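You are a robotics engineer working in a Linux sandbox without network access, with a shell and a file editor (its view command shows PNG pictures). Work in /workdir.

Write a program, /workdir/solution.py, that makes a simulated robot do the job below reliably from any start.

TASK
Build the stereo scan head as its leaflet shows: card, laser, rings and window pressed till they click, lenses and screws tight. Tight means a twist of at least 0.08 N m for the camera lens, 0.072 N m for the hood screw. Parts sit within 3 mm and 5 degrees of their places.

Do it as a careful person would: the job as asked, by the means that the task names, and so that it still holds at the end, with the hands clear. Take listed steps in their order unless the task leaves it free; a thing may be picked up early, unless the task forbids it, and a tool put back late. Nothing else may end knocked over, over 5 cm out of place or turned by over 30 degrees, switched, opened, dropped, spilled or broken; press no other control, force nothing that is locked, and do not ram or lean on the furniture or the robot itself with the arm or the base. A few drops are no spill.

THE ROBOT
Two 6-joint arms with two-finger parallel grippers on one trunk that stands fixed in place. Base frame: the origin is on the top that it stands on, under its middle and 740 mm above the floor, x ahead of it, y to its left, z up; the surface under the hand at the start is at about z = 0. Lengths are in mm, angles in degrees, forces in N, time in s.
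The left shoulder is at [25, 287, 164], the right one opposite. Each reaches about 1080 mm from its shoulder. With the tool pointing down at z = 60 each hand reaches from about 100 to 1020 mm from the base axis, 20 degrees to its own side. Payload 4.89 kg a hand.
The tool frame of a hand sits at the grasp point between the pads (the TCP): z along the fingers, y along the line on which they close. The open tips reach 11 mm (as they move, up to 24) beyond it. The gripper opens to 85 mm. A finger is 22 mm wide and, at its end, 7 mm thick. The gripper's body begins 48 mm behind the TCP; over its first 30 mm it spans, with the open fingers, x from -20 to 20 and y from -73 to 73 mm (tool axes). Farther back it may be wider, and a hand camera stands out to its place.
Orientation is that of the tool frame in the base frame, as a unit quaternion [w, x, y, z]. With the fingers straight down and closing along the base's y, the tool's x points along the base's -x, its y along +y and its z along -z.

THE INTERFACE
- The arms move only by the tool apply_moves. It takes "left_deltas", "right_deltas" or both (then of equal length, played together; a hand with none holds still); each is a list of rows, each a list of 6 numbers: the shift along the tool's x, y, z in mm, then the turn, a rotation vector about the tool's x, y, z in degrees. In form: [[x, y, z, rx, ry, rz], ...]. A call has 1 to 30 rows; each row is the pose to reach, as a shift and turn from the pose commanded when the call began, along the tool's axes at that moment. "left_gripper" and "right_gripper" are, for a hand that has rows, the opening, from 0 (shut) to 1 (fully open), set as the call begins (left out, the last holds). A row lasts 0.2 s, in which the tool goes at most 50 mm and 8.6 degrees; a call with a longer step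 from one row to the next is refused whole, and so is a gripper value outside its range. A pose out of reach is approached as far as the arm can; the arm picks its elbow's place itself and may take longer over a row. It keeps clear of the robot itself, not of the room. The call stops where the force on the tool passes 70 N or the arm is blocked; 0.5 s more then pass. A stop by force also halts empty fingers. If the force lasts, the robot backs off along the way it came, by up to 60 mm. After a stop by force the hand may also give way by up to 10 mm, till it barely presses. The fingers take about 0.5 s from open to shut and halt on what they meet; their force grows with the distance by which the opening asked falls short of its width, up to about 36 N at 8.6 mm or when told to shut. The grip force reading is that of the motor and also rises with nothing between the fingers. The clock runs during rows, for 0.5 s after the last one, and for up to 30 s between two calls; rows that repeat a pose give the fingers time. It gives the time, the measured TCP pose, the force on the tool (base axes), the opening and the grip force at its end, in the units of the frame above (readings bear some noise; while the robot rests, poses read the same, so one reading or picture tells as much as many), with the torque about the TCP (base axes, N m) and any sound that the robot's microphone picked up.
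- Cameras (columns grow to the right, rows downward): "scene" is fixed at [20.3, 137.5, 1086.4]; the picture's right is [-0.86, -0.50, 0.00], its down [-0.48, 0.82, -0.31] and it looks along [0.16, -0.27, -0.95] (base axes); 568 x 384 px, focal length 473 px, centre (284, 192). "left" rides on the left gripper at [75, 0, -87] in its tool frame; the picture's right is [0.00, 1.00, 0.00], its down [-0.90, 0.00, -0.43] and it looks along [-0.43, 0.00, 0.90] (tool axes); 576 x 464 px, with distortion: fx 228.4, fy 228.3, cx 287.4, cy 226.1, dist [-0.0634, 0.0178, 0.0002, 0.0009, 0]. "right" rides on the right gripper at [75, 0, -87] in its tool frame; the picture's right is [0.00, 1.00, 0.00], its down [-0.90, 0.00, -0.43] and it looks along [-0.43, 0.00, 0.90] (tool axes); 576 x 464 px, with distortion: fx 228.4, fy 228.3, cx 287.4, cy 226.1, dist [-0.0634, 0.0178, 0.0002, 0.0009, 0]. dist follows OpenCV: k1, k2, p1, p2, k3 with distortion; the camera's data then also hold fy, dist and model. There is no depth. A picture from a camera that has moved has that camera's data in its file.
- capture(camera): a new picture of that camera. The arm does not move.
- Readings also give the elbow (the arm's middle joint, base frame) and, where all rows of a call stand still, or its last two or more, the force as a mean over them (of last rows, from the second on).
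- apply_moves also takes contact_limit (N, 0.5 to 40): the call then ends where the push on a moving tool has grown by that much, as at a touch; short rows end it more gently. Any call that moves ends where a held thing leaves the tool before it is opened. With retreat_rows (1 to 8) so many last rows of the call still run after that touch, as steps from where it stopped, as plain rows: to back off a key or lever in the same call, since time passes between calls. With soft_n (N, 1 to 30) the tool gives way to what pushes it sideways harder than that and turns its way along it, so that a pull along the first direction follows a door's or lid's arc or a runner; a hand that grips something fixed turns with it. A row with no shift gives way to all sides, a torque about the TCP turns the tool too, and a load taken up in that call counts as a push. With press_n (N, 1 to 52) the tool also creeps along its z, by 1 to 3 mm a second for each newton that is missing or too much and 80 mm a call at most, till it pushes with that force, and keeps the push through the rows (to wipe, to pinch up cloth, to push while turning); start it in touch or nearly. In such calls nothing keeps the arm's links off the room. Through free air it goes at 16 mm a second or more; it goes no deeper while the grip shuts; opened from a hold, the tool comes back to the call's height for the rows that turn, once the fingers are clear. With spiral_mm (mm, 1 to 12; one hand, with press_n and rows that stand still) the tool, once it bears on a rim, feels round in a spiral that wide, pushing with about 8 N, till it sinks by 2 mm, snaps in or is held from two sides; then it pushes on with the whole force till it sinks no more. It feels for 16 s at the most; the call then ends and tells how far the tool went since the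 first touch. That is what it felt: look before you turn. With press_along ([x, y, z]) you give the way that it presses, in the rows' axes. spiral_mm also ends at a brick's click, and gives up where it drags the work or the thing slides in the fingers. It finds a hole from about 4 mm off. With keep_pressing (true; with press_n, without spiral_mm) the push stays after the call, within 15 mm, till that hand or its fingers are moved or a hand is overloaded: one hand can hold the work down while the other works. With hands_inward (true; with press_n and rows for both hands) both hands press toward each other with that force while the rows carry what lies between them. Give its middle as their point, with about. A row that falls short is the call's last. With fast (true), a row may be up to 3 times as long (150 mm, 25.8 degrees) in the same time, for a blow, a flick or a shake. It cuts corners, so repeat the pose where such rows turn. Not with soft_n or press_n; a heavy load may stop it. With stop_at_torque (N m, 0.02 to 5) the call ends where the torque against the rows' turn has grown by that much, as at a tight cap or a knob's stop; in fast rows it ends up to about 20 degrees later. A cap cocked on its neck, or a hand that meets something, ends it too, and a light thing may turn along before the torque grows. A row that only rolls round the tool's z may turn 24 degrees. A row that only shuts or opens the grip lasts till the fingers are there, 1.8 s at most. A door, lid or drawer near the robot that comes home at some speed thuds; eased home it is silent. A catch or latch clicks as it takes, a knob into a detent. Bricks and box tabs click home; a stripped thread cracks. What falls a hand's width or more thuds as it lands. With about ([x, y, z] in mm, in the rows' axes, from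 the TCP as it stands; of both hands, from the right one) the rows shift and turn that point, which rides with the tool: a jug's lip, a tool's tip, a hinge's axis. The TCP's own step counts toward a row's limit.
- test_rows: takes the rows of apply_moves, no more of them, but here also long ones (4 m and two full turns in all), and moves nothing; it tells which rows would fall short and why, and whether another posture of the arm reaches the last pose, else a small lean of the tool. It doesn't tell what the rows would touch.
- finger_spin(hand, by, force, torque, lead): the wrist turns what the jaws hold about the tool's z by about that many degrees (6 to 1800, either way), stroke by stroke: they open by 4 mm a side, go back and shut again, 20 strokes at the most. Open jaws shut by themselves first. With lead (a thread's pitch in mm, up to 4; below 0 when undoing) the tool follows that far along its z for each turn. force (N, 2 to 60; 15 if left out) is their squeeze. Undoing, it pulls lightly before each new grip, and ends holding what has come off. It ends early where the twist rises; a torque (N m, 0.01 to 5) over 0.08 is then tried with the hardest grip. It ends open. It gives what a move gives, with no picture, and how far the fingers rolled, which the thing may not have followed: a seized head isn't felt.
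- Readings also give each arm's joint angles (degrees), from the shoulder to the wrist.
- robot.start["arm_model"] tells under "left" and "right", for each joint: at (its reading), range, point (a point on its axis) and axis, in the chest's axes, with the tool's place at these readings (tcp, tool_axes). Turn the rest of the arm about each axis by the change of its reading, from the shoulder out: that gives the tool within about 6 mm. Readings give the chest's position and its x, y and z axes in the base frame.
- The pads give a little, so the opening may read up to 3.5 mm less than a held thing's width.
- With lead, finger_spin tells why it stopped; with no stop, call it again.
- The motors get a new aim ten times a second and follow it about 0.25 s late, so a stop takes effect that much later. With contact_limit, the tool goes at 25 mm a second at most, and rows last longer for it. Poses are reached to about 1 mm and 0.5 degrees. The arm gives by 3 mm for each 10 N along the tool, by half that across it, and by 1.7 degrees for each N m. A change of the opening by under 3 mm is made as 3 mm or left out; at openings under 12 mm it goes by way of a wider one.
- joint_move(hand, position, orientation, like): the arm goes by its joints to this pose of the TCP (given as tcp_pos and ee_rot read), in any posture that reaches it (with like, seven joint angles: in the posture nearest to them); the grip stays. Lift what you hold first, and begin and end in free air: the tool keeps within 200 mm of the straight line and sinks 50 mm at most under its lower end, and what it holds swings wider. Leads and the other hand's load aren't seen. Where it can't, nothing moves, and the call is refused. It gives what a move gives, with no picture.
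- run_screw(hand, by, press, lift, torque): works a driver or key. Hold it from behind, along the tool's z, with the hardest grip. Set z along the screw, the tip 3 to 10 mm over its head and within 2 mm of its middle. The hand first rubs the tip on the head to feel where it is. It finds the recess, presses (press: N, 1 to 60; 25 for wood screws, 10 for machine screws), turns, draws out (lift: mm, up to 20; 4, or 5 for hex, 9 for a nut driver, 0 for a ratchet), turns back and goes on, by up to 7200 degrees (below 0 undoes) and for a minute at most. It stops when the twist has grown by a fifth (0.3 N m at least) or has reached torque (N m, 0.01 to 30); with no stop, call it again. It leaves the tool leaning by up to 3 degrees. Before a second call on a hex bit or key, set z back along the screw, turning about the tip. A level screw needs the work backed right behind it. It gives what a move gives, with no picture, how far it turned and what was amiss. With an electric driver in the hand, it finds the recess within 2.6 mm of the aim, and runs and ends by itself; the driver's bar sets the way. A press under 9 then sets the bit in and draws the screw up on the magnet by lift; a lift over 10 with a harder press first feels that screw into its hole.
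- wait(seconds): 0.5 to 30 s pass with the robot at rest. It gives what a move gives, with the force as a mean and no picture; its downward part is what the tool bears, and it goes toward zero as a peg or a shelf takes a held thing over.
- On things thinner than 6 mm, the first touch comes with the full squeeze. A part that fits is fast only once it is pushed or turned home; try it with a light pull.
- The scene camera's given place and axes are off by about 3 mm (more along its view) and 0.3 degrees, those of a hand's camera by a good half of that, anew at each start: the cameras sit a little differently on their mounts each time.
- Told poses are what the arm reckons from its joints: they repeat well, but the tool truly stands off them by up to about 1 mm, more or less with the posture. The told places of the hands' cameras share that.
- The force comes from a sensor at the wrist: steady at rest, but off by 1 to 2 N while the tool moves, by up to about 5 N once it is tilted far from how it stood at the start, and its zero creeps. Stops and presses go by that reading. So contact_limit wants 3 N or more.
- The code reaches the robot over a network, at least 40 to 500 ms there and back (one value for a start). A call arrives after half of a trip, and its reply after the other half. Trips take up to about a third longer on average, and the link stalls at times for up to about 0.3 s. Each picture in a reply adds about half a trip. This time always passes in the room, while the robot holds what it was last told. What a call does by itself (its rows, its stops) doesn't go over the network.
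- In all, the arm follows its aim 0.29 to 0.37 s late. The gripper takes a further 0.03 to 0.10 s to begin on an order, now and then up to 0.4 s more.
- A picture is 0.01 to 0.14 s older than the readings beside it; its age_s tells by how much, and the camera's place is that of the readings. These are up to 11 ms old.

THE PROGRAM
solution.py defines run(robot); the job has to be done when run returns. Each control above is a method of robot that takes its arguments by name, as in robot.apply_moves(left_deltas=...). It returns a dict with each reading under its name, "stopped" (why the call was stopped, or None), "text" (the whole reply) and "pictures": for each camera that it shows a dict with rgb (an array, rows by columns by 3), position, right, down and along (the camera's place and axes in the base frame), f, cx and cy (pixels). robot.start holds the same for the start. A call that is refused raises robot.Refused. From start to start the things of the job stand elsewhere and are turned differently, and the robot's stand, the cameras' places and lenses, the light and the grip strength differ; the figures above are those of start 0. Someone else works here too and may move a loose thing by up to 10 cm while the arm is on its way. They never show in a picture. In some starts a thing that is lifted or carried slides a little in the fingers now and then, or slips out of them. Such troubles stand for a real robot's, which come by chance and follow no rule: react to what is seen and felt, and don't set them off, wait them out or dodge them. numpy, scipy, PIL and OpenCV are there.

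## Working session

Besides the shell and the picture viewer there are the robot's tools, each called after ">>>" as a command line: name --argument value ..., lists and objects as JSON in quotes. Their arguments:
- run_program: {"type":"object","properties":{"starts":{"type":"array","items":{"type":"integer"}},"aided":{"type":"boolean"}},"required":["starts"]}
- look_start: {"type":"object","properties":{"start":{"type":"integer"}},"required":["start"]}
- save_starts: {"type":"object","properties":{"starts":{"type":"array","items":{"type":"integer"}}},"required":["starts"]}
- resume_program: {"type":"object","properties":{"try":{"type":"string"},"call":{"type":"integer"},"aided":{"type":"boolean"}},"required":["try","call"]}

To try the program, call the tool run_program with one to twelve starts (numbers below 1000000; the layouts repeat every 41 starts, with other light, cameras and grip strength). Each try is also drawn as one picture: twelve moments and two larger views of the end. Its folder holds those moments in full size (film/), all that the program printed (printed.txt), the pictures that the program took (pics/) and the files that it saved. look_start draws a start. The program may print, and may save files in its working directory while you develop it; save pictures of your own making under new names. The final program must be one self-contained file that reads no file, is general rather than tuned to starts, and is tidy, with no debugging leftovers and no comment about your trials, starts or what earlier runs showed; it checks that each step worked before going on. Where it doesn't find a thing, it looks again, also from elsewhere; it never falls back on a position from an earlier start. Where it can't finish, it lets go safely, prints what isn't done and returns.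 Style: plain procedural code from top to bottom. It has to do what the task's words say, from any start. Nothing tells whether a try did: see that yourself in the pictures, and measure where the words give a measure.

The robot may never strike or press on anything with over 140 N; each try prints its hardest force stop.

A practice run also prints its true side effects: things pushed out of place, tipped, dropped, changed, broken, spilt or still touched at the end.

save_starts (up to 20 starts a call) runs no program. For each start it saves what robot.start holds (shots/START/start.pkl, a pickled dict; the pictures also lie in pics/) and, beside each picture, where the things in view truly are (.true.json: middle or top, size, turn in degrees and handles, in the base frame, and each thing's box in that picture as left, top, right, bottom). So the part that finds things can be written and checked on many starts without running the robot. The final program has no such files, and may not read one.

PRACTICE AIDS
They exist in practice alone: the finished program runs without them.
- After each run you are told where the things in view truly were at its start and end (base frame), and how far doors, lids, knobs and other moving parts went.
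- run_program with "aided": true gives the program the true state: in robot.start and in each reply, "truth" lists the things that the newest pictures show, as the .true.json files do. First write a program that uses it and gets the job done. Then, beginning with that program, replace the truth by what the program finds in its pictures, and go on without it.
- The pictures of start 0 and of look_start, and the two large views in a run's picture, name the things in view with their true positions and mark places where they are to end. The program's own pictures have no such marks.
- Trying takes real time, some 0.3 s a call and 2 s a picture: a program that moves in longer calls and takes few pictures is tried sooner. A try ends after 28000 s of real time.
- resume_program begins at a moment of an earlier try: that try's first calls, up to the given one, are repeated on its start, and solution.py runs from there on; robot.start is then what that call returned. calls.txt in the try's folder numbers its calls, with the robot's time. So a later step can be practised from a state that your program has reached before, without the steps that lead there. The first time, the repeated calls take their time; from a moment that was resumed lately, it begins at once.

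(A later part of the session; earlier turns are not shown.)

```bash
cd /workdir; cat src/e_finding.py src/f_clutter.py
```

```text
# ---------------------------------------------------------------- finding things by shape and colour

COLOURS = "red copper yellow blue green dark hole grey slate steel metal light open".split()


def ramp(value, low, high):
    return np.clip((value - low) / (high - low), 0, 1)


def colours_of(shot):
    """How well each pixel fits each of COLOURS (0 to 1)."""
    if "colours" not in shot:
        red, green, blue, coolness = cv2.split(shot["layers"][:LOWEST_ROW] / FULL["int16"])
        light, top = (red + green + blue) / 3, np.maximum(np.maximum(red, green), blue) + 0.08
        warm, sallow, cool = (red - green) / top, (green - blue) / top, (blue - red) / top
        hues = [ramp(warm, 0.25, 0.4) * ramp(sallow, 0.18, 0.08), ramp(warm, 0.14, 0.24) * ramp(sallow, 0.06, 0.15),
                ramp(sallow, 0.2, 0.35) * ramp(warm, 0.32, 0.2) * ramp(cool, -0.15, -0.3), ramp(cool, 0.33, 0.48),
                ramp(warm, -0.12, -0.27) * ramp(sallow, 0.02, 0.13)]
        plain = 1 - np.maximum.reduce(hues)
        around = cv2.blur(cv2.morphologyEx(cv2.blur(coolness, (3, 3)), cv2.MORPH_OPEN, np.ones((21, 21))), (9, 9))
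        steel = ramp(coolness - np.maximum(around, -0.04), 0.025, 0.09) * ramp(light, 0.15, 0.3)
        tones = [ramp(light, 0.45, 0.3) * plain, ramp(light, 0.65, 0.4),
                 ramp(light, 0.1, 0.2) * ramp(light, 0.9, 0.78) * ramp(cool, -0.01, 0.06) * plain,
                 ramp(coolness, 0.05, 0.11) * ramp(light, 0.2, 0.3) * plain,
                 steel * plain, ramp(light, 0.25, 0.45) * plain, ramp(light, 0.55, 0.72) * plain,
                 ramp(light, 0.25, 0.45) * np.maximum(ramp(cool, 0.08, 0.03), ramp(light, 0.8, 0.9)) * (1 - hues[1])]
        shot["colours"] = [np.uint8(255 * fit + 0.5) for fit in hues + tones]
    return shot["colours"]


def swatches(model):
    """Points on and round a thing that tell it in a picture: place, normal, colour and group.

    The groups below zero form a halo just outside the body, where the bench should show.
    """
    if "swatches" not in model:
        solids = model["solids"]
        low = np.min([solid["middle"] - solid["half"] for solid in solids], 0) - 6
        high = np.max([solid["middle"] + solid["half"] for solid in solids], 0) + 6
        cloud = np.random.default_rng(0).uniform(low, high, (60000, 3))

        def depth(points):
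            return np.min([distance_to(solid, points) for solid in solids], 0)

        cloud = cloud[np.abs(depth(cloud) - 3) < 3]
        normals = unit(np.stack([depth(cloud + 0.01 * axis) - depth(cloud) for axis in np.eye(3)], 1))
        skin = cloud - depth(cloud)[:, None] * normals
        group = np.argmin([distance_to(solid, cloud) for solid in solids], 0)
        names = np.array([str(solid["colour"]) for solid in solids], "U8")[group]
        names[(np.abs(normals[:, 2]) > 0.01) & (np.abs(normals[:, 2]) < 0.99)] = "None"
        for index, mark in enumerate(model.get("marks", ())):
            inside = distance_to(dict(mark, half=mark["half"] + (0, 0, 99)), skin)
            level = np.abs(skin[:, 2] - mark["middle"][2] - mark["half"][2]) < 0.5
            level &= normals[:, 2] * np.sign(mark["half"][2]) > 0.9
            names[level & (inside < 1)] = "None"
            well = level & (inside < -0.4 * mark["half"][:2].min())
            names[well], group[well] = mark["colour"], len(solids) + index
        rows = []
        for index in np.unique(group):
            mine = np.flatnonzero((group == index) & np.isin(names, COLOURS))[:60 if index < len(solids) else 12]
            rows.append(np.c_[skin[mine] - 0.8 * normals[mine], normals[mine],
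                              [COLOURS.index(name) for name in names[mine]], [index] * len(mine)])
        if model["body"]:
            sides = np.c_[normals, -normals].argmax(1)
            for side in range(6):
                mine = np.flatnonzero(sides == side)[:24]
                rows.append(np.c_[skin[mine] + 3.5 * normals[mine], normals[mine],
                                  [COLOURS.index(model["body"])] * len(mine), [-1 - side] * len(mine)])
        model["swatches"] = np.vstack(rows)
    return model["swatches"]


def likeness(model, poses, shots, strictness=2.0, screens=(), amid=False):
    """How well the pictures show the thing in each of these poses (0 to 1).

    The higher the strictness, the more a single patch of the wrong colour counts. Amid other things, no bench
    need show round it.
    """
    marks, poses = swatches(model), np.asarray(poses)
    colour, group = marks[:, 6].astype(int), marks[:, 7].astype(int)
    members, halo = (group[:, None] == np.unique(group)).astype(float), group < 0
    points = marks[:, :3] @ np.swapaxes(poses[:, :3, :3], 1, 2) + poses[:, None, :3, 3]
    normals = marks[:, 3:6] @ np.swapaxes(poses[:, :3, :3], 1, 2)
    found, seen = 0.0, 0.0
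    for shot in shots:
        facing = (unit(camera(shot)[:3, 3] - points) * normals).sum(-1)
        pixels = project(shot, points)
        weight = np.where(halo, ramp(np.abs(facing), 0.45, 0.25), ramp(facing, 0.15, 0.6))
        weight *= sample(unhidden(shot), pixels) * (halo | (points[..., 2] > model.get("shaded below", -np.inf)))
        if screens:
            weight *= halo | in_view(shot, points.reshape(-1, 3), screens).reshape(weight.shape)
        fits = np.empty(weight.shape)
        for index in np.unique(colour):
            fits[:, colour == index] = sample(colours_of(shot)[index], pixels[:, colour == index])
        if halo.any():
            bare = np.maximum(sample(colours_of(shot)[COLOURS.index("open")], pixels[:, halo]), amid)
            fits[:, halo] = (1 - fits[:, halo]) * (0.5 + 0.5 * bare)
        found += (weight * fits) @ members
        seen += weight @ members
    say = np.minimum(seen / (3 * len(shots)), 1)
    badness = (say * (0.1 + 0.9 * found / (seen + 1e-6)) ** -strictness).sum(1) / (say.sum(1) + 1e-6)
    return ramp(say.sum(1), 0.5, model.get("patches", 2)) / (badness + 1e-6) ** (1 / strictness)


def best_shots(shots, point, count=4, aslant=0.0):
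    """The pictures of one hand that show this point nearest, from about that far (mm) off its plumb line."""
    merit = []
    for shot in shots:
        way = camera(shot)[:3, 3] - point
        seen = sample(unhidden(shot), project(shot, np.array([[point]])))[0, 0]
        merit.append(seen / np.hypot(1.5 * (np.hypot(*way[:2]) - aslant), way[2]))
    hand = shots[int(np.argmax(merit))]["hand"]
    ranked = [i for i in np.argsort(merit)[::-1] if merit[i] > 0.62 * max(merit) > 0]
    return [shots[i] for i in ranked if shots[i]["hand"] == hand][:count]


def from_above(shots, layer, height, zone, step, others):
    """A grid over the zone (x0, x1, y0, y1) at this height, and a layer of the pictures on it, less the others."""
    grid = np.mgrid[zone[0]:zone[1]:step, zone[2]:zone[3]:step, height:height + 0.5][..., 0].transpose(1, 2, 0)
    found, seen = 0.0, 1e-4
    for shot in shots:
        pixels = project(shot, grid)
        weight = sample(unhidden(shot), pixels) * unit(camera(shot)[:3, 3] - grid)[..., 2] ** 6
        found, seen = found + weight * sample(layer(shot), pixels), seen + weight
    plan_view = np.float32(found / seen)
    plain = float(np.median(plan_view))
    for other in others:
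        balls = balls_of(MODELS[other["kind"]])
        for (x, y, _), size in zip(carry(other["pose"], balls[:, :3]) - grid[0, 0], balls[:, 3]):
            cv2.circle(plan_view, (round(y / step), round(x / step)), round((size + 2) / step), plain, -1)
    return grid, plan_view


def blobs(shots, colour, height, radius, zone, others):
    """Middles of the blobs of that colour and size in the zone, beside the others; the clearest first."""
    step, index = 1.5 if radius < 8 else 2.0, COLOURS.index(colour)
    grid, plan_view = from_above(shots, lambda shot: colours_of(shot)[index], height, zone, step, others)
    inner, outer = (cv2.GaussianBlur(plan_view, (0, 0), share * radius / step) for share in (0.7, 1.5))
    contrast = inner - outer
    peaks = (contrast == cv2.dilate(contrast, np.ones((int(2 * radius / step) + 1,) * 2))) & (contrast > 0.04)
    return grid[peaks][np.argsort(-contrast[peaks])]


def at_rest(places, rest):
    """Poses of a thing that lies in this way at these places (x, y, yaw)."""
    cosine, sine = np.cos(np.radians(places[:, 2])), np.sin(np.radians(places[:, 2]))
    ground = np.tile(np.eye(4), (len(places), 1, 1))
    ground[:, 0, 0], ground[:, 0, 1], ground[:, 1, 0], ground[:, 1, 1] = cosine, -sine, sine, cosine
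    ground[:, :2, 3] = places[:, :2]
    return ground @ rest


def climb(model, rest, place, shots, steps, turning):
    """The pose near place (x, y, yaw) in which the thing is most like its pictures."""
    swing = np.degrees(1 / max(np.abs(swatches(model)[:, :3] - middle_of(model)).max(), 10))
    moves = np.array(list(itertools.product((0, -1, 1), (0, -1, 1), (0, -swing, swing) if turning else (0,))))
    for step in steps:
        for _ in range(5):
            scores = likeness(model, at_rest(place + step * moves, rest), shots, 0.3)
            place = place + step * moves[scores.argmax()]
            if scores.argmax() == 0:
                break
    return at_rest(place[None], rest)[0], scores.max()


def judge(model, pose, shots, screens=(), reaches=(6, 4, 2.5, 2), tipping=0, amid=False):
    """Refine a thing's pose by its edges, and score how well it fits (0 to 1). With tipping it may rise and tilt."""
    centre = carry(pose, middle_of(model))
    turning = model.get("period") != 0 or abs(pose[2, 2]) < 0.99
    slack = (3, 3, 3 * tipping, 6 * tipping, 6 * tipping, 6 * turning)
    refined, share, _ = fit(model, pose, shots, slack, shift(*centre), reaches, screens)
    alike = likeness(model, [refined], shots, screens=screens, amid=amid)[0]
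    weight = model.get("by edges", 0.5)
    return {"pose": refined, "alike": alike, "share": share, "score": alike ** (1 - weight) * share ** weight}


def seeds(model, shots, zone, others, rise=0):
    """Spots, apart from the others, where the thing's key colour shows, and its heading if that is plain."""
    colour, height, radius, *span = model["key"]
    spots = blobs(shots, colour, height + rise, radius, zone, others)
    spots = [spot for spot in spots if not covered(spot[None], others)][:20]
    if not span:
        return [(spot, None) for spot in spots]
    return [((a + b) / 2, heading(a - b)) for a, b in itertools.permutations(spots, 2)
            if abs(np.linalg.norm(a - b) - span[0]) < 12]


def sightings(kind, shots, zone, rests, others=()):
    """Where the pictures seem to show a thing of this kind, apart from the others; the best first."""
    model, found = MODELS[kind], []
    _, _, radius, *span = model["key"]
    spread = np.linspace(-1, 1, 3 if span or radius < 30 else 7) * max(radius / 2.5, 3)
    for (spot, bearing), rest in itertools.product(seeds(model, shots, zone, others), rests):
        views = best_shots(shots, spot, *model.get("views", (3,)))
        if not views:
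            continue
        period = model.get("period", 360) if abs(rest[2, 2]) > 0.9 else 360
        yaws = [bearing] if span else np.arange(0, max(period, 1), 18 if radius < 30 else 10)
        places = np.array(list(itertools.product(spot[0] + spread, spot[1] + spread, yaws)))
        scores = likeness(model, at_rest(places, rest), views, 0.3).reshape(-1, len(yaws))
        by_yaw = scores.max(0)
        peaks = np.flatnonzero((by_yaw >= np.maximum(np.roll(by_yaw, 1), np.roll(by_yaw, -1))) & (by_yaw > 0.3))
        for index in peaks[np.argsort(-by_yaw[peaks])][:4]:
            start = places[scores[:, index].argmax() * len(yaws) + index]
            pose, alike = climb(model, rest, start, views, (3.0, 1.0), period > 0)
            if alike > 0.5:
                sighting = judge(model, pose, views, screens_of(others))
                if 0.4 < sighting["score"] < 0.7:
                    again = judge(model, sighting["pose"], views, screens_of(others), (8, 5, 3, 2))
                    sighting = max(sighting, again, key=lambda result: result["score"])
                found.append(dict(sighting, kind=kind, state="loose"))
    return sorted(found, key=lambda sighting: -sighting["score"])


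def bands(shots, tint, height, width, zone, others):
    """The clearest bands of that tint and width and of the hood's length, at this height: x, y and heading."""
    grid, plan_view = from_above(shots, lambda shot: np.int16(shot["layers"] @ tint), height, zone, 2.0, others)
    plan_view, size, found = cv2.GaussianBlur(plan_view, (0, 0), 0.8), int(np.hypot(*plan_view.shape)), []
    for yaw in np.arange(0, 180, 1.5):
        onto = shift(*np.array(plan_view.shape) / 2) @ turn(z=yaw) @ shift(-size / 2, -size / 2)
        turned = cv2.warpAffine(plan_view.T, onto[:2, [0, 1, 3]], (size, size),
                                flags=cv2.INTER_LINEAR | cv2.WARP_INVERSE_MAP)
        rise = cv2.blur(np.clip(np.roll(turned, -1, 0) - np.roll(turned, 1, 0), -0.06, 0.06), (117, 1))
        band = np.minimum(np.roll(rise, width // 4, 0), -np.roll(rise, -(width // 4), 0))
        row, column = np.unravel_index(band.argmax(), band.shape)
        found.append((band.max(), *grid[0, 0, :2] + 2 * carry(onto, (column, row, 0))[:2], yaw))
    found = np.array(found)
    peaks = found[found[:, 0] == ndimage.maximum_filter1d(found[:, 0], 7, mode="wrap")]
    return peaks[np.argsort(-peaks[:, 0])[:3], 1:]


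def fallen_hoods(shots, zone, others):
    """Sightings of the hood on its side, where it shows as a light band, or on its roof, as a shaded one."""
    model, found = MODELS["hood"], []
    sides, roof = model["rests"][1:3], model["rests"][3:]
    looks = [((0.3, 0.3, 0.3, 1.5), 58, 44, sides), (DARKER, 49, 52, roof), (DARKER, 58, 52, roof)]
    for tint, height, width, rests in looks:
        for (x, y, yaw), along in itertools.product(bands(shots, tint, height, width, zone, others), (0, -9, 9)):
            views = best_shots(shots, np.array([x, y, height]), 6)
            for rest, flip in itertools.product(rests, (0, 180)) if views else ():
                pose = shift(x, y) @ turn(z=yaw + flip) @ shift(along) @ rest
                sighting = judge(model, pose, views, screens_of(others), (8, 5, 3, 2))
                found.append(dict(sighting, kind="hood", state="loose"))
                if rests is roof:
                    found.append(stray_at("hood", shift(z=height - 49) @ pose, views, others, (10, 8, 5, 3, 2)))
    return found


def shaken(model, poses, reach, swing):
    """Each pose shifted (mm) and turned (degrees) at random by about so much, and kept above the bench."""
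    middle, balls, result = middle_of(model), balls_of(model), poses.copy()
    turns = Rotation.from_rotvec(chance.normal(size=(len(poses), 3)) * swing, degrees=True)
    result[:, :3, :3] = poses[:, :3, :3] @ turns.as_matrix()
    result[:, :3, 3] += (poses - result)[:, :3, :3] @ middle + chance.normal(size=(len(poses), 3)) * reach
    result[:, 2, 3] = np.maximum(result[:, 2, 3], (balls[:, 3] - result[:, 2, :3] @ balls[:, :3].T).max(1))
    return result


def tumble(model, start, shots, swing):
    """The few poses near start, turned by about swing (about its axes), in which a thing is most like its pictures."""
    middle = middle_of(model)
    way = np.mean([camera(shot)[:3, 3] for shot in shots], 0) - carry(start, middle)
    poses = np.tile(start, (1500 if np.min(swing) else 400, 1, 1))
    poses[:, :3, 3] += np.outer(chance.uniform(-25, 25, len(poses)) / way[2], way)
    poses, leaders = shaken(model, poses, model["key"][2] / 4, swing), []
    axes = [2] if model.get("period") == 0 else [0, 2]
    for pose in poses[np.argsort(-likeness(model, poses, shots, 0.3, amid=True))[:150]]:
        if all((pose * other)[:3, axes].sum(0).min() < 0.9 or np.abs(pose - other)[:3, 3].max() > 10
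               for other in leaders):
            leaders.append(pose)
    leaders, lever = leaders[:8 if np.min(swing) else 3], np.abs(swatches(model)[:, :3] - middle).max(0)
    pace = np.degrees(1 / np.hypot(np.roll(lever, 1), np.roll(lever, 2))) * (np.array(swing) > 0)
    for reach in (4, 3, 3, 2, 2, 1.5, 1, 1):
        broods = shaken(model, np.repeat(leaders, 40, 0), reach * np.array([0.7, 0.7, 1.2]), reach * pace)
        broods[::40] = leaders
        scores = likeness(model, broods, shots, 0.3, amid=True).reshape(-1, 40)
        leaders = broods[scores.argmax(1) + 40 * np.arange(len(scores))]
    return leaders[scores.max(1) > max(0.55, 0.85 * scores.max())]


def play_under(thing, others):
    """How far a thing is from touching the bench or one of the others; below zero where it would be in them."""
    balls = balls_of(MODELS[thing["kind"]])
    points = carry(thing["pose"], balls[:, :3])
    free = [distance_to(solid, carry(inverse(pose), points)) for pose, solids in screens_of(others) for solid in solids]
    return (np.min([points[:, 2], *free], 0) - balls[:, 3]).min()


def stray_at(kind, pose, shots, others, reaches=(6, 4, 2.5, 2)):
    """The sighting of a thing near this pose, where it may be raised and tilted if something can bear it."""
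    model, screens = MODELS[kind], screens_of(others)
    sighting = dict(judge(model, pose, shots, screens, reaches, tipping=1, amid=True), kind=kind, state="loose")
    tilt, rise = off_rest(sighting)
    if tilt < (3 if kind == "hood" else 6) and rise < 5:
        sighting.update(judge(model, settled(kind, sighting["pose"]), shots, screens, amid=True))
    else:
        sighting["score"] *= 0.9 + 0.05 * ramp(tilt, 10, 4)
    gap = play_under(sighting, others)
    return dict(sighting, score=sighting["score"] * ramp(gap, -9, -3) * ramp(gap, 50, 3), stray=True)


def strays(kind, shots, zone, others):
    """Sightings of a thing in any attitude: it may be leaning on the others or lying on top of them."""
    model, found = MODELS[kind], []
    alike = [other for other in others if MODELS[other["kind"]]["key"][0] == model["key"][0]]
    spots = []
    for rise, masked in ((5, others), (15, alike), (40, alike)):
        spots += [(spot, bearing) for spot, bearing in seeds(model, shots, zone, masked, rise)[:4]
                  if bearing is not None or all(np.linalg.norm((spot - tried) * (1, 1, 0.3)) > 6 for tried, _ in spots)]
    for spot, bearing in spots:
        views = best_shots(shots, spot)
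        attitudes = [(rest, 180 * (np.abs(rest[2, :3]) > 0.9)) for rest in model["rests"] if bearing is None]
        attitudes.append((turn(z=bearing or 0), 180 if bearing is None else (25, 7, 3)))
        for attitude, swing in attitudes if len(views) > 1 else ():
            poses = tumble(model, frame(spot, attitude[:3, :3]) @ shift(*-middle_of(model)), views, swing)
            found += [stray_at(kind, pose, views, others) for pose in poses]
    return sorted(found, key=lambda sighting: -sighting["score"])


def screens_of(others):
    return [(pose_of(thing), MODELS[thing["kind"]]["solids"]) for thing in others]


def covered(points, others):
    """Whether one of the points lies within the outline of one of these things, seen from above."""
    column = np.vstack([points * (1, 1, 0) + height * UP for height in (4, 9, 15, 25)])
    return any(distance_to(solid, carry(inverse(pose), column)).min() < 2.5
               for pose, solids in screens_of(others) for solid in solids)


def mottling(kind, pose, shots):
    """By how much the pictures vary more than a plain face would, where the thing should be patterned."""
    (lines, plain), total = PATTERNS[kind], 0.0
    for shot, (line, normal) in itertools.product(shots, lines):
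        points = carry(pose, line)
        facing = unit(camera(shot)[:3, 3] - points.mean(0)) @ pose[:3, :3] @ normal
        tones = sample(shot["layers"], project(shot, points[None]))[0, :, :3].mean(1)
        variation = np.abs(np.diff(tones)).mean() / (tones.mean() + 0.05)
        total += ramp(facing, 0.25, 0.6) * in_view(shot, points).all() * (variation - plain)
    return total


def twins_of(kind, pose):
    """The poses that give a thing the same outline: as it is, spun, flipped, and both."""
    middle = middle_of(MODELS[kind])
    return [pose @ shift(*middle) @ turn(x=flip) @ turn(z=spin * (kind == "sink")) @ shift(*-middle)
            for flip in (0, 180) for spin in (0, 90)]


def locate(thing, pose, shots):
    """Note a thing's new pose. Of twin poses it gets the one that these and the earlier pictures bear out."""
    kind, last = thing["kind"], thing["pose"]
    if kind in (*PATTERNS, "window"):
        pose = max(twins_of(kind, pose),
                   key=lambda twin: abs(twin[:3, 0] @ last[:3, 0]) + 2 * twin[:3, 2] @ last[:3, 2])
        signs = [mottling(kind, twin, shots) if kind in PATTERNS
                 else len(shots) * judge(MODELS[kind], twin, shots)["share"] for twin in twins_of(kind, pose)]
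        signs = np.array(signs) + 0.7 * thing.get("signs", 0) * (np.linalg.norm((pose - last)[:3, 3]) < 8)
        pose, thing["signs"] = twins_of(kind, pose)[signs.argmax()], signs[np.arange(4) ^ signs.argmax()]
    thing["pose"] = pose


# ---------------------------------------------------------------- everything else on the bench

CELL, CORNER, CELLS = 6.0, np.array([-150.0, -960.0, 0.0]), (180, 320, 70)


def depth_points(first, second):
    """Points on textured surfaces above the bench, from two pictures taken side by side."""
    baseline = camera(second)[:3, 3] - camera(first)[:3, 3]
    if baseline @ camera(first)[:3, 0] < 0:
        return depth_points(second, first)
    right = unit(baseline)
    down = unit(np.cross(camera(first)[:3, 2], right))
    rows, columns = np.mgrid[-235:125, -390:310]
    ways = np.stack([columns / 228, rows / 228, np.ones(rows.shape)], -1) @ [right, down, np.cross(right, down)]
    views, usable = [], []
    for shot in (first, second):
        pixels = project(shot, camera(shot)[:3, 3] + 100 * ways)
        views.append(np.uint8(np.clip(200 * sample(shot["layers"], pixels)[..., :3], 0, 255)))
        usable.append(cv2.erode(sample(unhidden(shot), pixels), np.ones((7, 7))) > 0.5)
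    matcher = cv2.StereoSGBM_create(0, 80, 5, 500, 2400, 1, 31, 12, 60, 1)
    disparity = matcher.compute(*views) / 16
    partner = np.take_along_axis(usable[1], np.clip(columns + 390 - disparity.astype(int), 0, 699), 1)
    texture = np.abs(cv2.Sobel(views[0], cv2.CV_32F, 1, 0)).max(2) > 40
    good = usable[0] & partner & texture & (disparity > 14)
    points = camera(first)[:3, 3] + ways[good] * (228 * np.linalg.norm(baseline) / disparity[good, None])
    points, eye = points[points[:, 2] > 13], camera(first)[:3, 3]
    for centres, radii in first["arms"]:
        for centre, radius in zip(centres[0], radii):
            points = points[np.linalg.norm(points - centre, axis=1) > radius + 25]
            if radius > 45:     # the smooth links give false depths
                points = points[np.linalg.norm(np.cross(unit(points - eye), centre - eye), axis=1) > radius]
    swept = np.hypot(points[:, 0] - SHOULDER[0], np.abs(points[:, 1]) + SHOULDER[1]) < 245
    return points[~swept | (points[:, 2] < 78)]


def map_clutter():
    """Turn the points that belong to no known thing into a field of distances."""
    points = bench["points"]
    for pose, solids in screens_of(standing()) + [(np.eye(4), TRUNK)]:
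        for solid in solids:
            points = points[distance_to(solid, carry(inverse(pose), points)) > 14]
    bench["points"] = points
    cells = np.floor((points - CORNER) / CELL).astype(int)
    counts = np.zeros(CELLS, np.float32)
    np.add.at(counts, tuple(cells[((cells >= 0) & (cells < CELLS)).all(1)].T), 1)
    firm = (counts > 0) & (ndimage.uniform_filter(counts, 3) > 0.9)
    patches = ndimage.label(firm.any(2), np.ones((3, 3)))[0]
    area, tall = (np.bincount(patches.ravel(), firm[..., low:].any(2).ravel()) for low in (0, 8))
    firm &= ((area > 30) | (tall > 2))[patches][..., None]      # small low patches are mismatched shadows
    squares = np.stack([cv2.distanceTransform(np.uint8(~firm[..., level:].any(2)), cv2.DIST_L2, 0).clip(0, 40) ** 2
                        for level in range(CELLS[2])])
    for level in range(CELLS[2] - 1, 0, -1):
        squares[level] = (squares[:level + 1] + np.arange(level, -1, -1, np.float32)[:, None, None] ** 2).min(0)
    bench["clutter"] = np.moveaxis(CELL * (np.sqrt(squares) - 0.5), 0, 2)


def clutter_distance(points):
    cells = np.moveaxis((points - CORNER) / CELL - 0.5, -1, 0)
    return ndimage.map_coordinates(bench["clutter"], cells, order=1, mode="constant", cval=200)
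```

```bash
cd /workdir; cat src/g_survey.py
```

```text
# ---------------------------------------------------------------- taking stock

BENCH, MIDDLE = (-40, 660, -560, 360), np.array([320.0, -80.0, 0.0])
EASIEST_FIRST = "chassis hood holder driver card module laser window ring lens sink screw".split()
# What to find again before a lost thing: the card may be in the holder, and the driver's shaft looks like a screw.
CHECKED_FIRST = {"card": "holder", "screw": "driver"}
# Where each hand's camera looks the bench over: x, y, z and its lean towards the far side.
OUTLOOKS = {"left": [(290, 150, 390, 35), (380, 200, 300, 0), (380, 0, 300, 0), (240, 0, 300, 0),
                     (110, 0, 300, 0), (100, 200, 300, 0), (240, 200, 300, 0)],
            "right": [(290, -300, 390, 35), (380, -380, 300, 0), (380, -190, 300, 0), (240, -190, 300, 0),
                      (100, -190, 300, 0), (240, -380, 300, 0)]}


def survey(robot, scatter):
    """Pairs of pictures from all over the bench, taken up to scatter (mm) beside the outlooks."""
    pairs = []
    for hand in HANDS:
        set_grip(robot, hand, 9)
        for x, y, z, lean in OUTLOOKS[hand]:
            eye = (x, y, z) + chance.uniform(-scatter, scatter, 3) * (1, 1, 0)
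            first = fingers_down(eye, 0) @ turn(y=-lean) @ shift(-75, 0, 87)
            second = first @ shift(y=45 if hand == "right" else -45)
            if room(hand, [first, second], 9) > 10:
                travel(robot, hand, first)
                pairs.append([snap(robot, hand)])
                glide(robot, hand, second, 200)
                pairs[-1].append(snap(robot, hand))
        park(robot, hand)
    return pairs


def viewpoints(hand, point, height, count, aside=0):
    """Free poses that show the point to the hand's camera, from headings as far apart as may be."""
    poses = [fingers_down((point[0], point[1], height), yaw) @ shift(-30, aside) for yaw in range(-180, 180, 20)]
    poses = [pose for pose in poses if room(hand, [pose], opening(hand), held[hand]) > 15]
    poses.sort(key=lambda pose: solve_arm(hand, pose)[5])
    if len(poses) > count:
        poses = [poses[int((i + 0.5) * len(poses) / count)] for i in range(count)]
    return poses[::-1] if joints(hand)[5] > 0 else poses


def calibrate(robot, hand, targets, shots):
    """Find how the camera sits on its mount, by looking at one thing from all sides."""
    for target in targets:
        poses = viewpoints(hand, target["pose"][:3, 3], 95, 4)
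        if len(poses) < 4 or np.ptp([solve_arm(hand, pose)[5] for pose in poses]) < 120:
            continue
        views = best_shots([shot for shot in shots if shot["hand"] == hand], target["pose"][:3, 3], 3)
        for pose in poses:
            travel(robot, hand, pose)
            views.append(snap(robot, hand))
        _, share, _ = fit(MODELS[target["kind"]], target["pose"], views, (4, 4, 0, 0, 0, 2),
                          reaches=(10, 7, 4, 3, 2, 2), calibrate=True)
        note("calibrated", hand, target["kind"], round(share, 2), untwist(mount[hand]))
        if share > 0.45:
            return
        mount[hand] = np.eye(4)


def recognise(kind, shots, zone, doubt=0.0, near=False):
    """Add the things of this kind that the pictures show and that are not yet accounted for.

    Only a kind that has been upset may lie in any way; unless seen from near by, it then counts as just glimpsed.
    """
    model, others, upset = MODELS[kind], standing(), kind in bench["upset"]
    found = sightings(kind, shots, zone, model["rests"][:None if upset else 1], others)
    if kind == "card":
        found = [sighting for sighting in found if sighting["pose"][2, 2] < 0.9] + cards_in_holder(shots)
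    if kind == "hood" and upset:
        found += fallen_hoods(shots, zone, others)
    if upset and (near or max([sighting["score"] for sighting in found], default=0) < 0.8):
        found += strays(kind, shots, zone, others)
    for sighting in found:
        spots = carry(sighting["pose"], balls_of(model)[:, :3])
        if not near and settled(kind, sighting["pose"])[2, 2] != model["rests"][0][2, 2]:
            sighting["score"] *= 0.93
        if sighting["pose"][2, 2] < -0.9:
            sighting["score"] *= 0.82
        if clutter_distance(spots * (1, 1, 0) + 78 * UP).min() < 12 and not near:
            sighting["score"] *= 0.6
        sighting["score"] *= 0.87 ** sum(name == kind and np.linalg.norm(spots.mean(0) - spot) < 18
                                         for name, spot in bench["mirages"])
    for sighting in sorted(found, key=lambda sighting: -sighting["score"]):
        wanted = model["count"] > sum(thing["kind"] == kind for thing in things)
        if not wanted or sighting["score"] <= model.get("sure", 0.6) - doubt:
            break
        beside = [other for other in standing() if other is not sighting.get("holder")]
        if play_under(sighting, beside) > -6 if "stray" in sighting else not covered(core_of(sighting), beside):
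            things.append(dict(sighting, glimpsed=upset and not near and "holder" not in sighting))
            if near:
                locate(things[-1], sighting["pose"], shots)
            note("found", kind, sighting["score"], things[-1]["pose"][:3, 3], things[-1]["pose"][:3, 2], near, off_rest(things[-1]))


def core_of(thing):
    """Points along the middle of a thing."""
    model = MODELS[thing["kind"]]
    return carry(thing["pose"], (balls_of(model)[:, :3] + middle_of(model)) / 2)


def cards_in_holder(shots):
    """The ways in which the card may stand in the holder's slot, with their scores."""
    found = []
    for holder in [thing for thing in things if thing["kind"] == "holder"]:
        views = best_shots(shots, holder["pose"][:3, 3], *MODELS["card"]["views"])
        for first, second in itertools.product((0, 180), repeat=2) if views else ():
            pose = holder["pose"] @ turn(z=first) @ shift(0, -24.6, 4) @ turn(z=second)
            sighting = judge(MODELS["card"], pose, views, screens_of([holder]), amid=True)
            found.append(dict(sighting, kind="card", state="loose", pose=pose, holder=holder))
    return found


def take_stock(robot):
    """Look the whole bench over: find the head, the loose things and whatever else stands about."""
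    first_time = bench["clutter"] is None
    pairs = survey(robot, 0 if first_time else 45)
    shots = [shot for pair in pairs for shot in pair if shot["tool"][2, 2] < -0.95]
    things[:] = [thing for thing in things
                 if thing["state"] != "loose" or thing.get("misfit") and not thing.get("astray")]
    bench.update(points=np.vstack([depth_points(*pair) for pair in pairs]), fixtures=[])
    if first_time:
        map_clutter()
        targets = []
        for kind in ("chassis", "ring"):
            found = sightings(kind, shots[::2], BENCH, MODELS[kind]["rests"][:1])
            targets += sorted(found, key=lambda sighting: -sighting["share"])[:MODELS[kind]["count"]]
        for hand in HANDS:
            calibrate(robot, hand, [target for target in targets if target["share"] > 0.4], shots)
        bench["points"] = np.vstack([depth_points(*pair) for pair in pairs])
    elif fitted():
        find_head(best_shots(shots, head_pose()[:3, 3], 6))
    map_clutter()
    for doubt, kind in itertools.product((0.0, 0.13), EASIEST_FIRST):
        if MODELS[kind]["count"] > sum(thing["kind"] == kind for thing in things):
            recognise(kind, shots, BENCH, doubt)
    map_clutter()


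def look_round(robot, point, count=3, near=False):
    """Pictures of the bench round a point, by the hand that gets the better views; from near by they are aslant."""
    options = []
    stations = [(0.0, point[2] + 95, 100), (0.0, point[2] + 95, -100), (0.1, point[2] + 135, 90)] if near else []
    stations += [(0.0, 170, 0), (0.25, 170, 0), (0.5, 190, 0)]
    for hand, (pull, height, aside) in itertools.product(HANDS, stations):
        blinkered = held[hand] is not None and held[hand]["kind"] == "hood"      # it sees only what lies to its sides
        poses = viewpoints(hand, point + pull * (MIDDLE - point), height, count, 130 if blinkered else aside)
        distance = np.linalg.norm(tool(hand)[:3, 3] - point)
        merit = len(poses) - 4 * pull - 0.8 * (held[hand] is not None) - distance / 2000
        if poses:
            merit += near * (np.ptp([solve_arm(hand, pose)[5] for pose in poses]) / 100 + 1.5 * (aside != 0))
            options.append((merit, hand, poses))
    if not options:
        raise Trouble("no hand gets a view of the place")
    _, hand, poses = max(options, key=lambda option: option[0])
    if held[hand] is None:
        set_grip(robot, hand, 9)
    shots = []
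    for pose in poses:
        travel(robot, hand, pose)
        shots.append(snap(robot, hand))
    return shots


def seek(robot, thing):
    """Look for a thing round its last place, or from near by at one that has just been glimpsed."""
    kind, near = thing["kind"], bool(thing.get("glimpsed"))
    point = carry(thing["pose"], middle_of(MODELS[kind]))
    shots = look_round(robot, point, 3 + near, near)
    forget(thing)
    if fitted() and np.linalg.norm(head_pose()[:3, 3] - point) < 200:
        track_head(shots)
    reach = 240 if not near else 130 if len(MODELS[kind]["key"]) > 3 else 70
    zone = (point[0] - reach, point[0] + reach, point[1] - reach, point[1] + reach)
    if kind in CHECKED_FIRST and not near:
        known = [other for other in things if other["kind"] == CHECKED_FIRST[kind]]
        for other in known:
            forget(other)
        recognise(CHECKED_FIRST[kind], shots, zone)
        things.extend(known if all(other["kind"] != CHECKED_FIRST[kind] for other in things) else ())
    count = len(things)
    for doubt in (0.0, 0.13):
        if len(things) == count:
            recognise(kind, shots, zone, doubt, near)
    if near and len(things) == count:
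        bench["mirages"].append((kind, point))
    map_clutter()


# ---------------------------------------------------------------- keeping track of the head

EDGED = ("chassis", "sink", "laser", "module", "hood", "ring")     # the parts whose edges mark the head


def fitted():
    return sorted([thing for thing in things if thing["state"] == "fitted"], key=lambda thing: thing["rank"])


def head_pose():
    return fitted()[0]["pose"]


def add_to_head(thing, seat):
    """Count the thing as part of the head, and rebuild the model of what the head looks like."""
    thing.update(pose=head_pose() @ seat if fitted() else thing["pose"], rank=thing.get("rank", len(fitted())))
    thing.update(state="fitted", seat=seat)
    parts, kinds = fitted(), [part["kind"] for part in fitted()]
    model = {"solids": [], "marks": [], "body": None if "hood" in kinds else "grey"}
    for part in parts[kinds.index("hood") if "hood" in kinds else 0:]:
        place = part["seat"][:3, 3]
        model["marks"] = [mark for mark in model["marks"] if np.linalg.norm((mark["middle"] - place)[:2]) > 1]
        for key in ("solids", "marks"):
            model[key] += [dict(solid, middle=solid["middle"] + place, edged=solid["edged"] and part["kind"] in EDGED)
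                           for solid in MODELS[part["kind"]].get(key, ())]
    if "hood" in kinds:
        model["solids"][0] = block(234, 58, 0, LEDGE + HOOD_TOP, "light", corner=2)
    MODELS["head"] = model


def track_head(shots, guesses=()):
    """Follow the head by its edges, from its last pose or the guesses. Tells whether it was there."""
    results = []
    for guess in [head_pose(), *guesses]:
        pose, share, count = fit(MODELS["head"], guess, shots, (3, 3, 0, 0, 0, 2), reaches=(7, 4, 2.5, 2))
        results.append((share * (count > 60) + 0.06 * (not results), pose))
        if results[-1][0] > 0.9:
            break
    share, pose = max(results, key=lambda result: result[0])
    note("head", share, len(results), count, untwist(inverse(head_pose()) @ pose))
    if share > 0.6:
        for part in fitted():
            part["pose"] = pose @ part["seat"]
    return share > 0.6


def find_head(shots):
    """Search the pictures for the head, within a hand's length of its last pose."""
    model, (x, y), yaw = MODELS["head"], head_pose()[:2, 3], heading(head_pose()[:3, 0])
    offsets, best = np.arange(-110, 111, 10), []
    for swing in range(-64, 65, 8):
        places = np.array(list(itertools.product(x + offsets, y + offsets, [yaw + swing])))
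        scores = likeness(model, at_rest(places, shift()), shots[:3], 0.3)
        best.append((scores.max(), *places[scores.argmax()]))
    guesses = [climb(model, shift(), np.array(place[1:]), shots[:3], (3.0, 1.0), True)[0]
               for place in sorted(best)[-4:]]
    return track_head(shots, [guess @ shift(x=along) for guess in guesses[::-1] for along in (0, -6, 6)])


def see_head(robot, shot):
    """Update the head's pose from this picture; if it is not there, look for it."""
    nearby = [head_pose() @ shift(x, y) for x, y in ((5, 0), (-5, 0), (0, 6), (0, -6), (11, 0), (-11, 0))]
    if not track_head([shot], nearby):
        if not find_head(look_round(robot, head_pose()[:3, 3])):
            raise Trouble("the head is not where it was")
        map_clutter()
```

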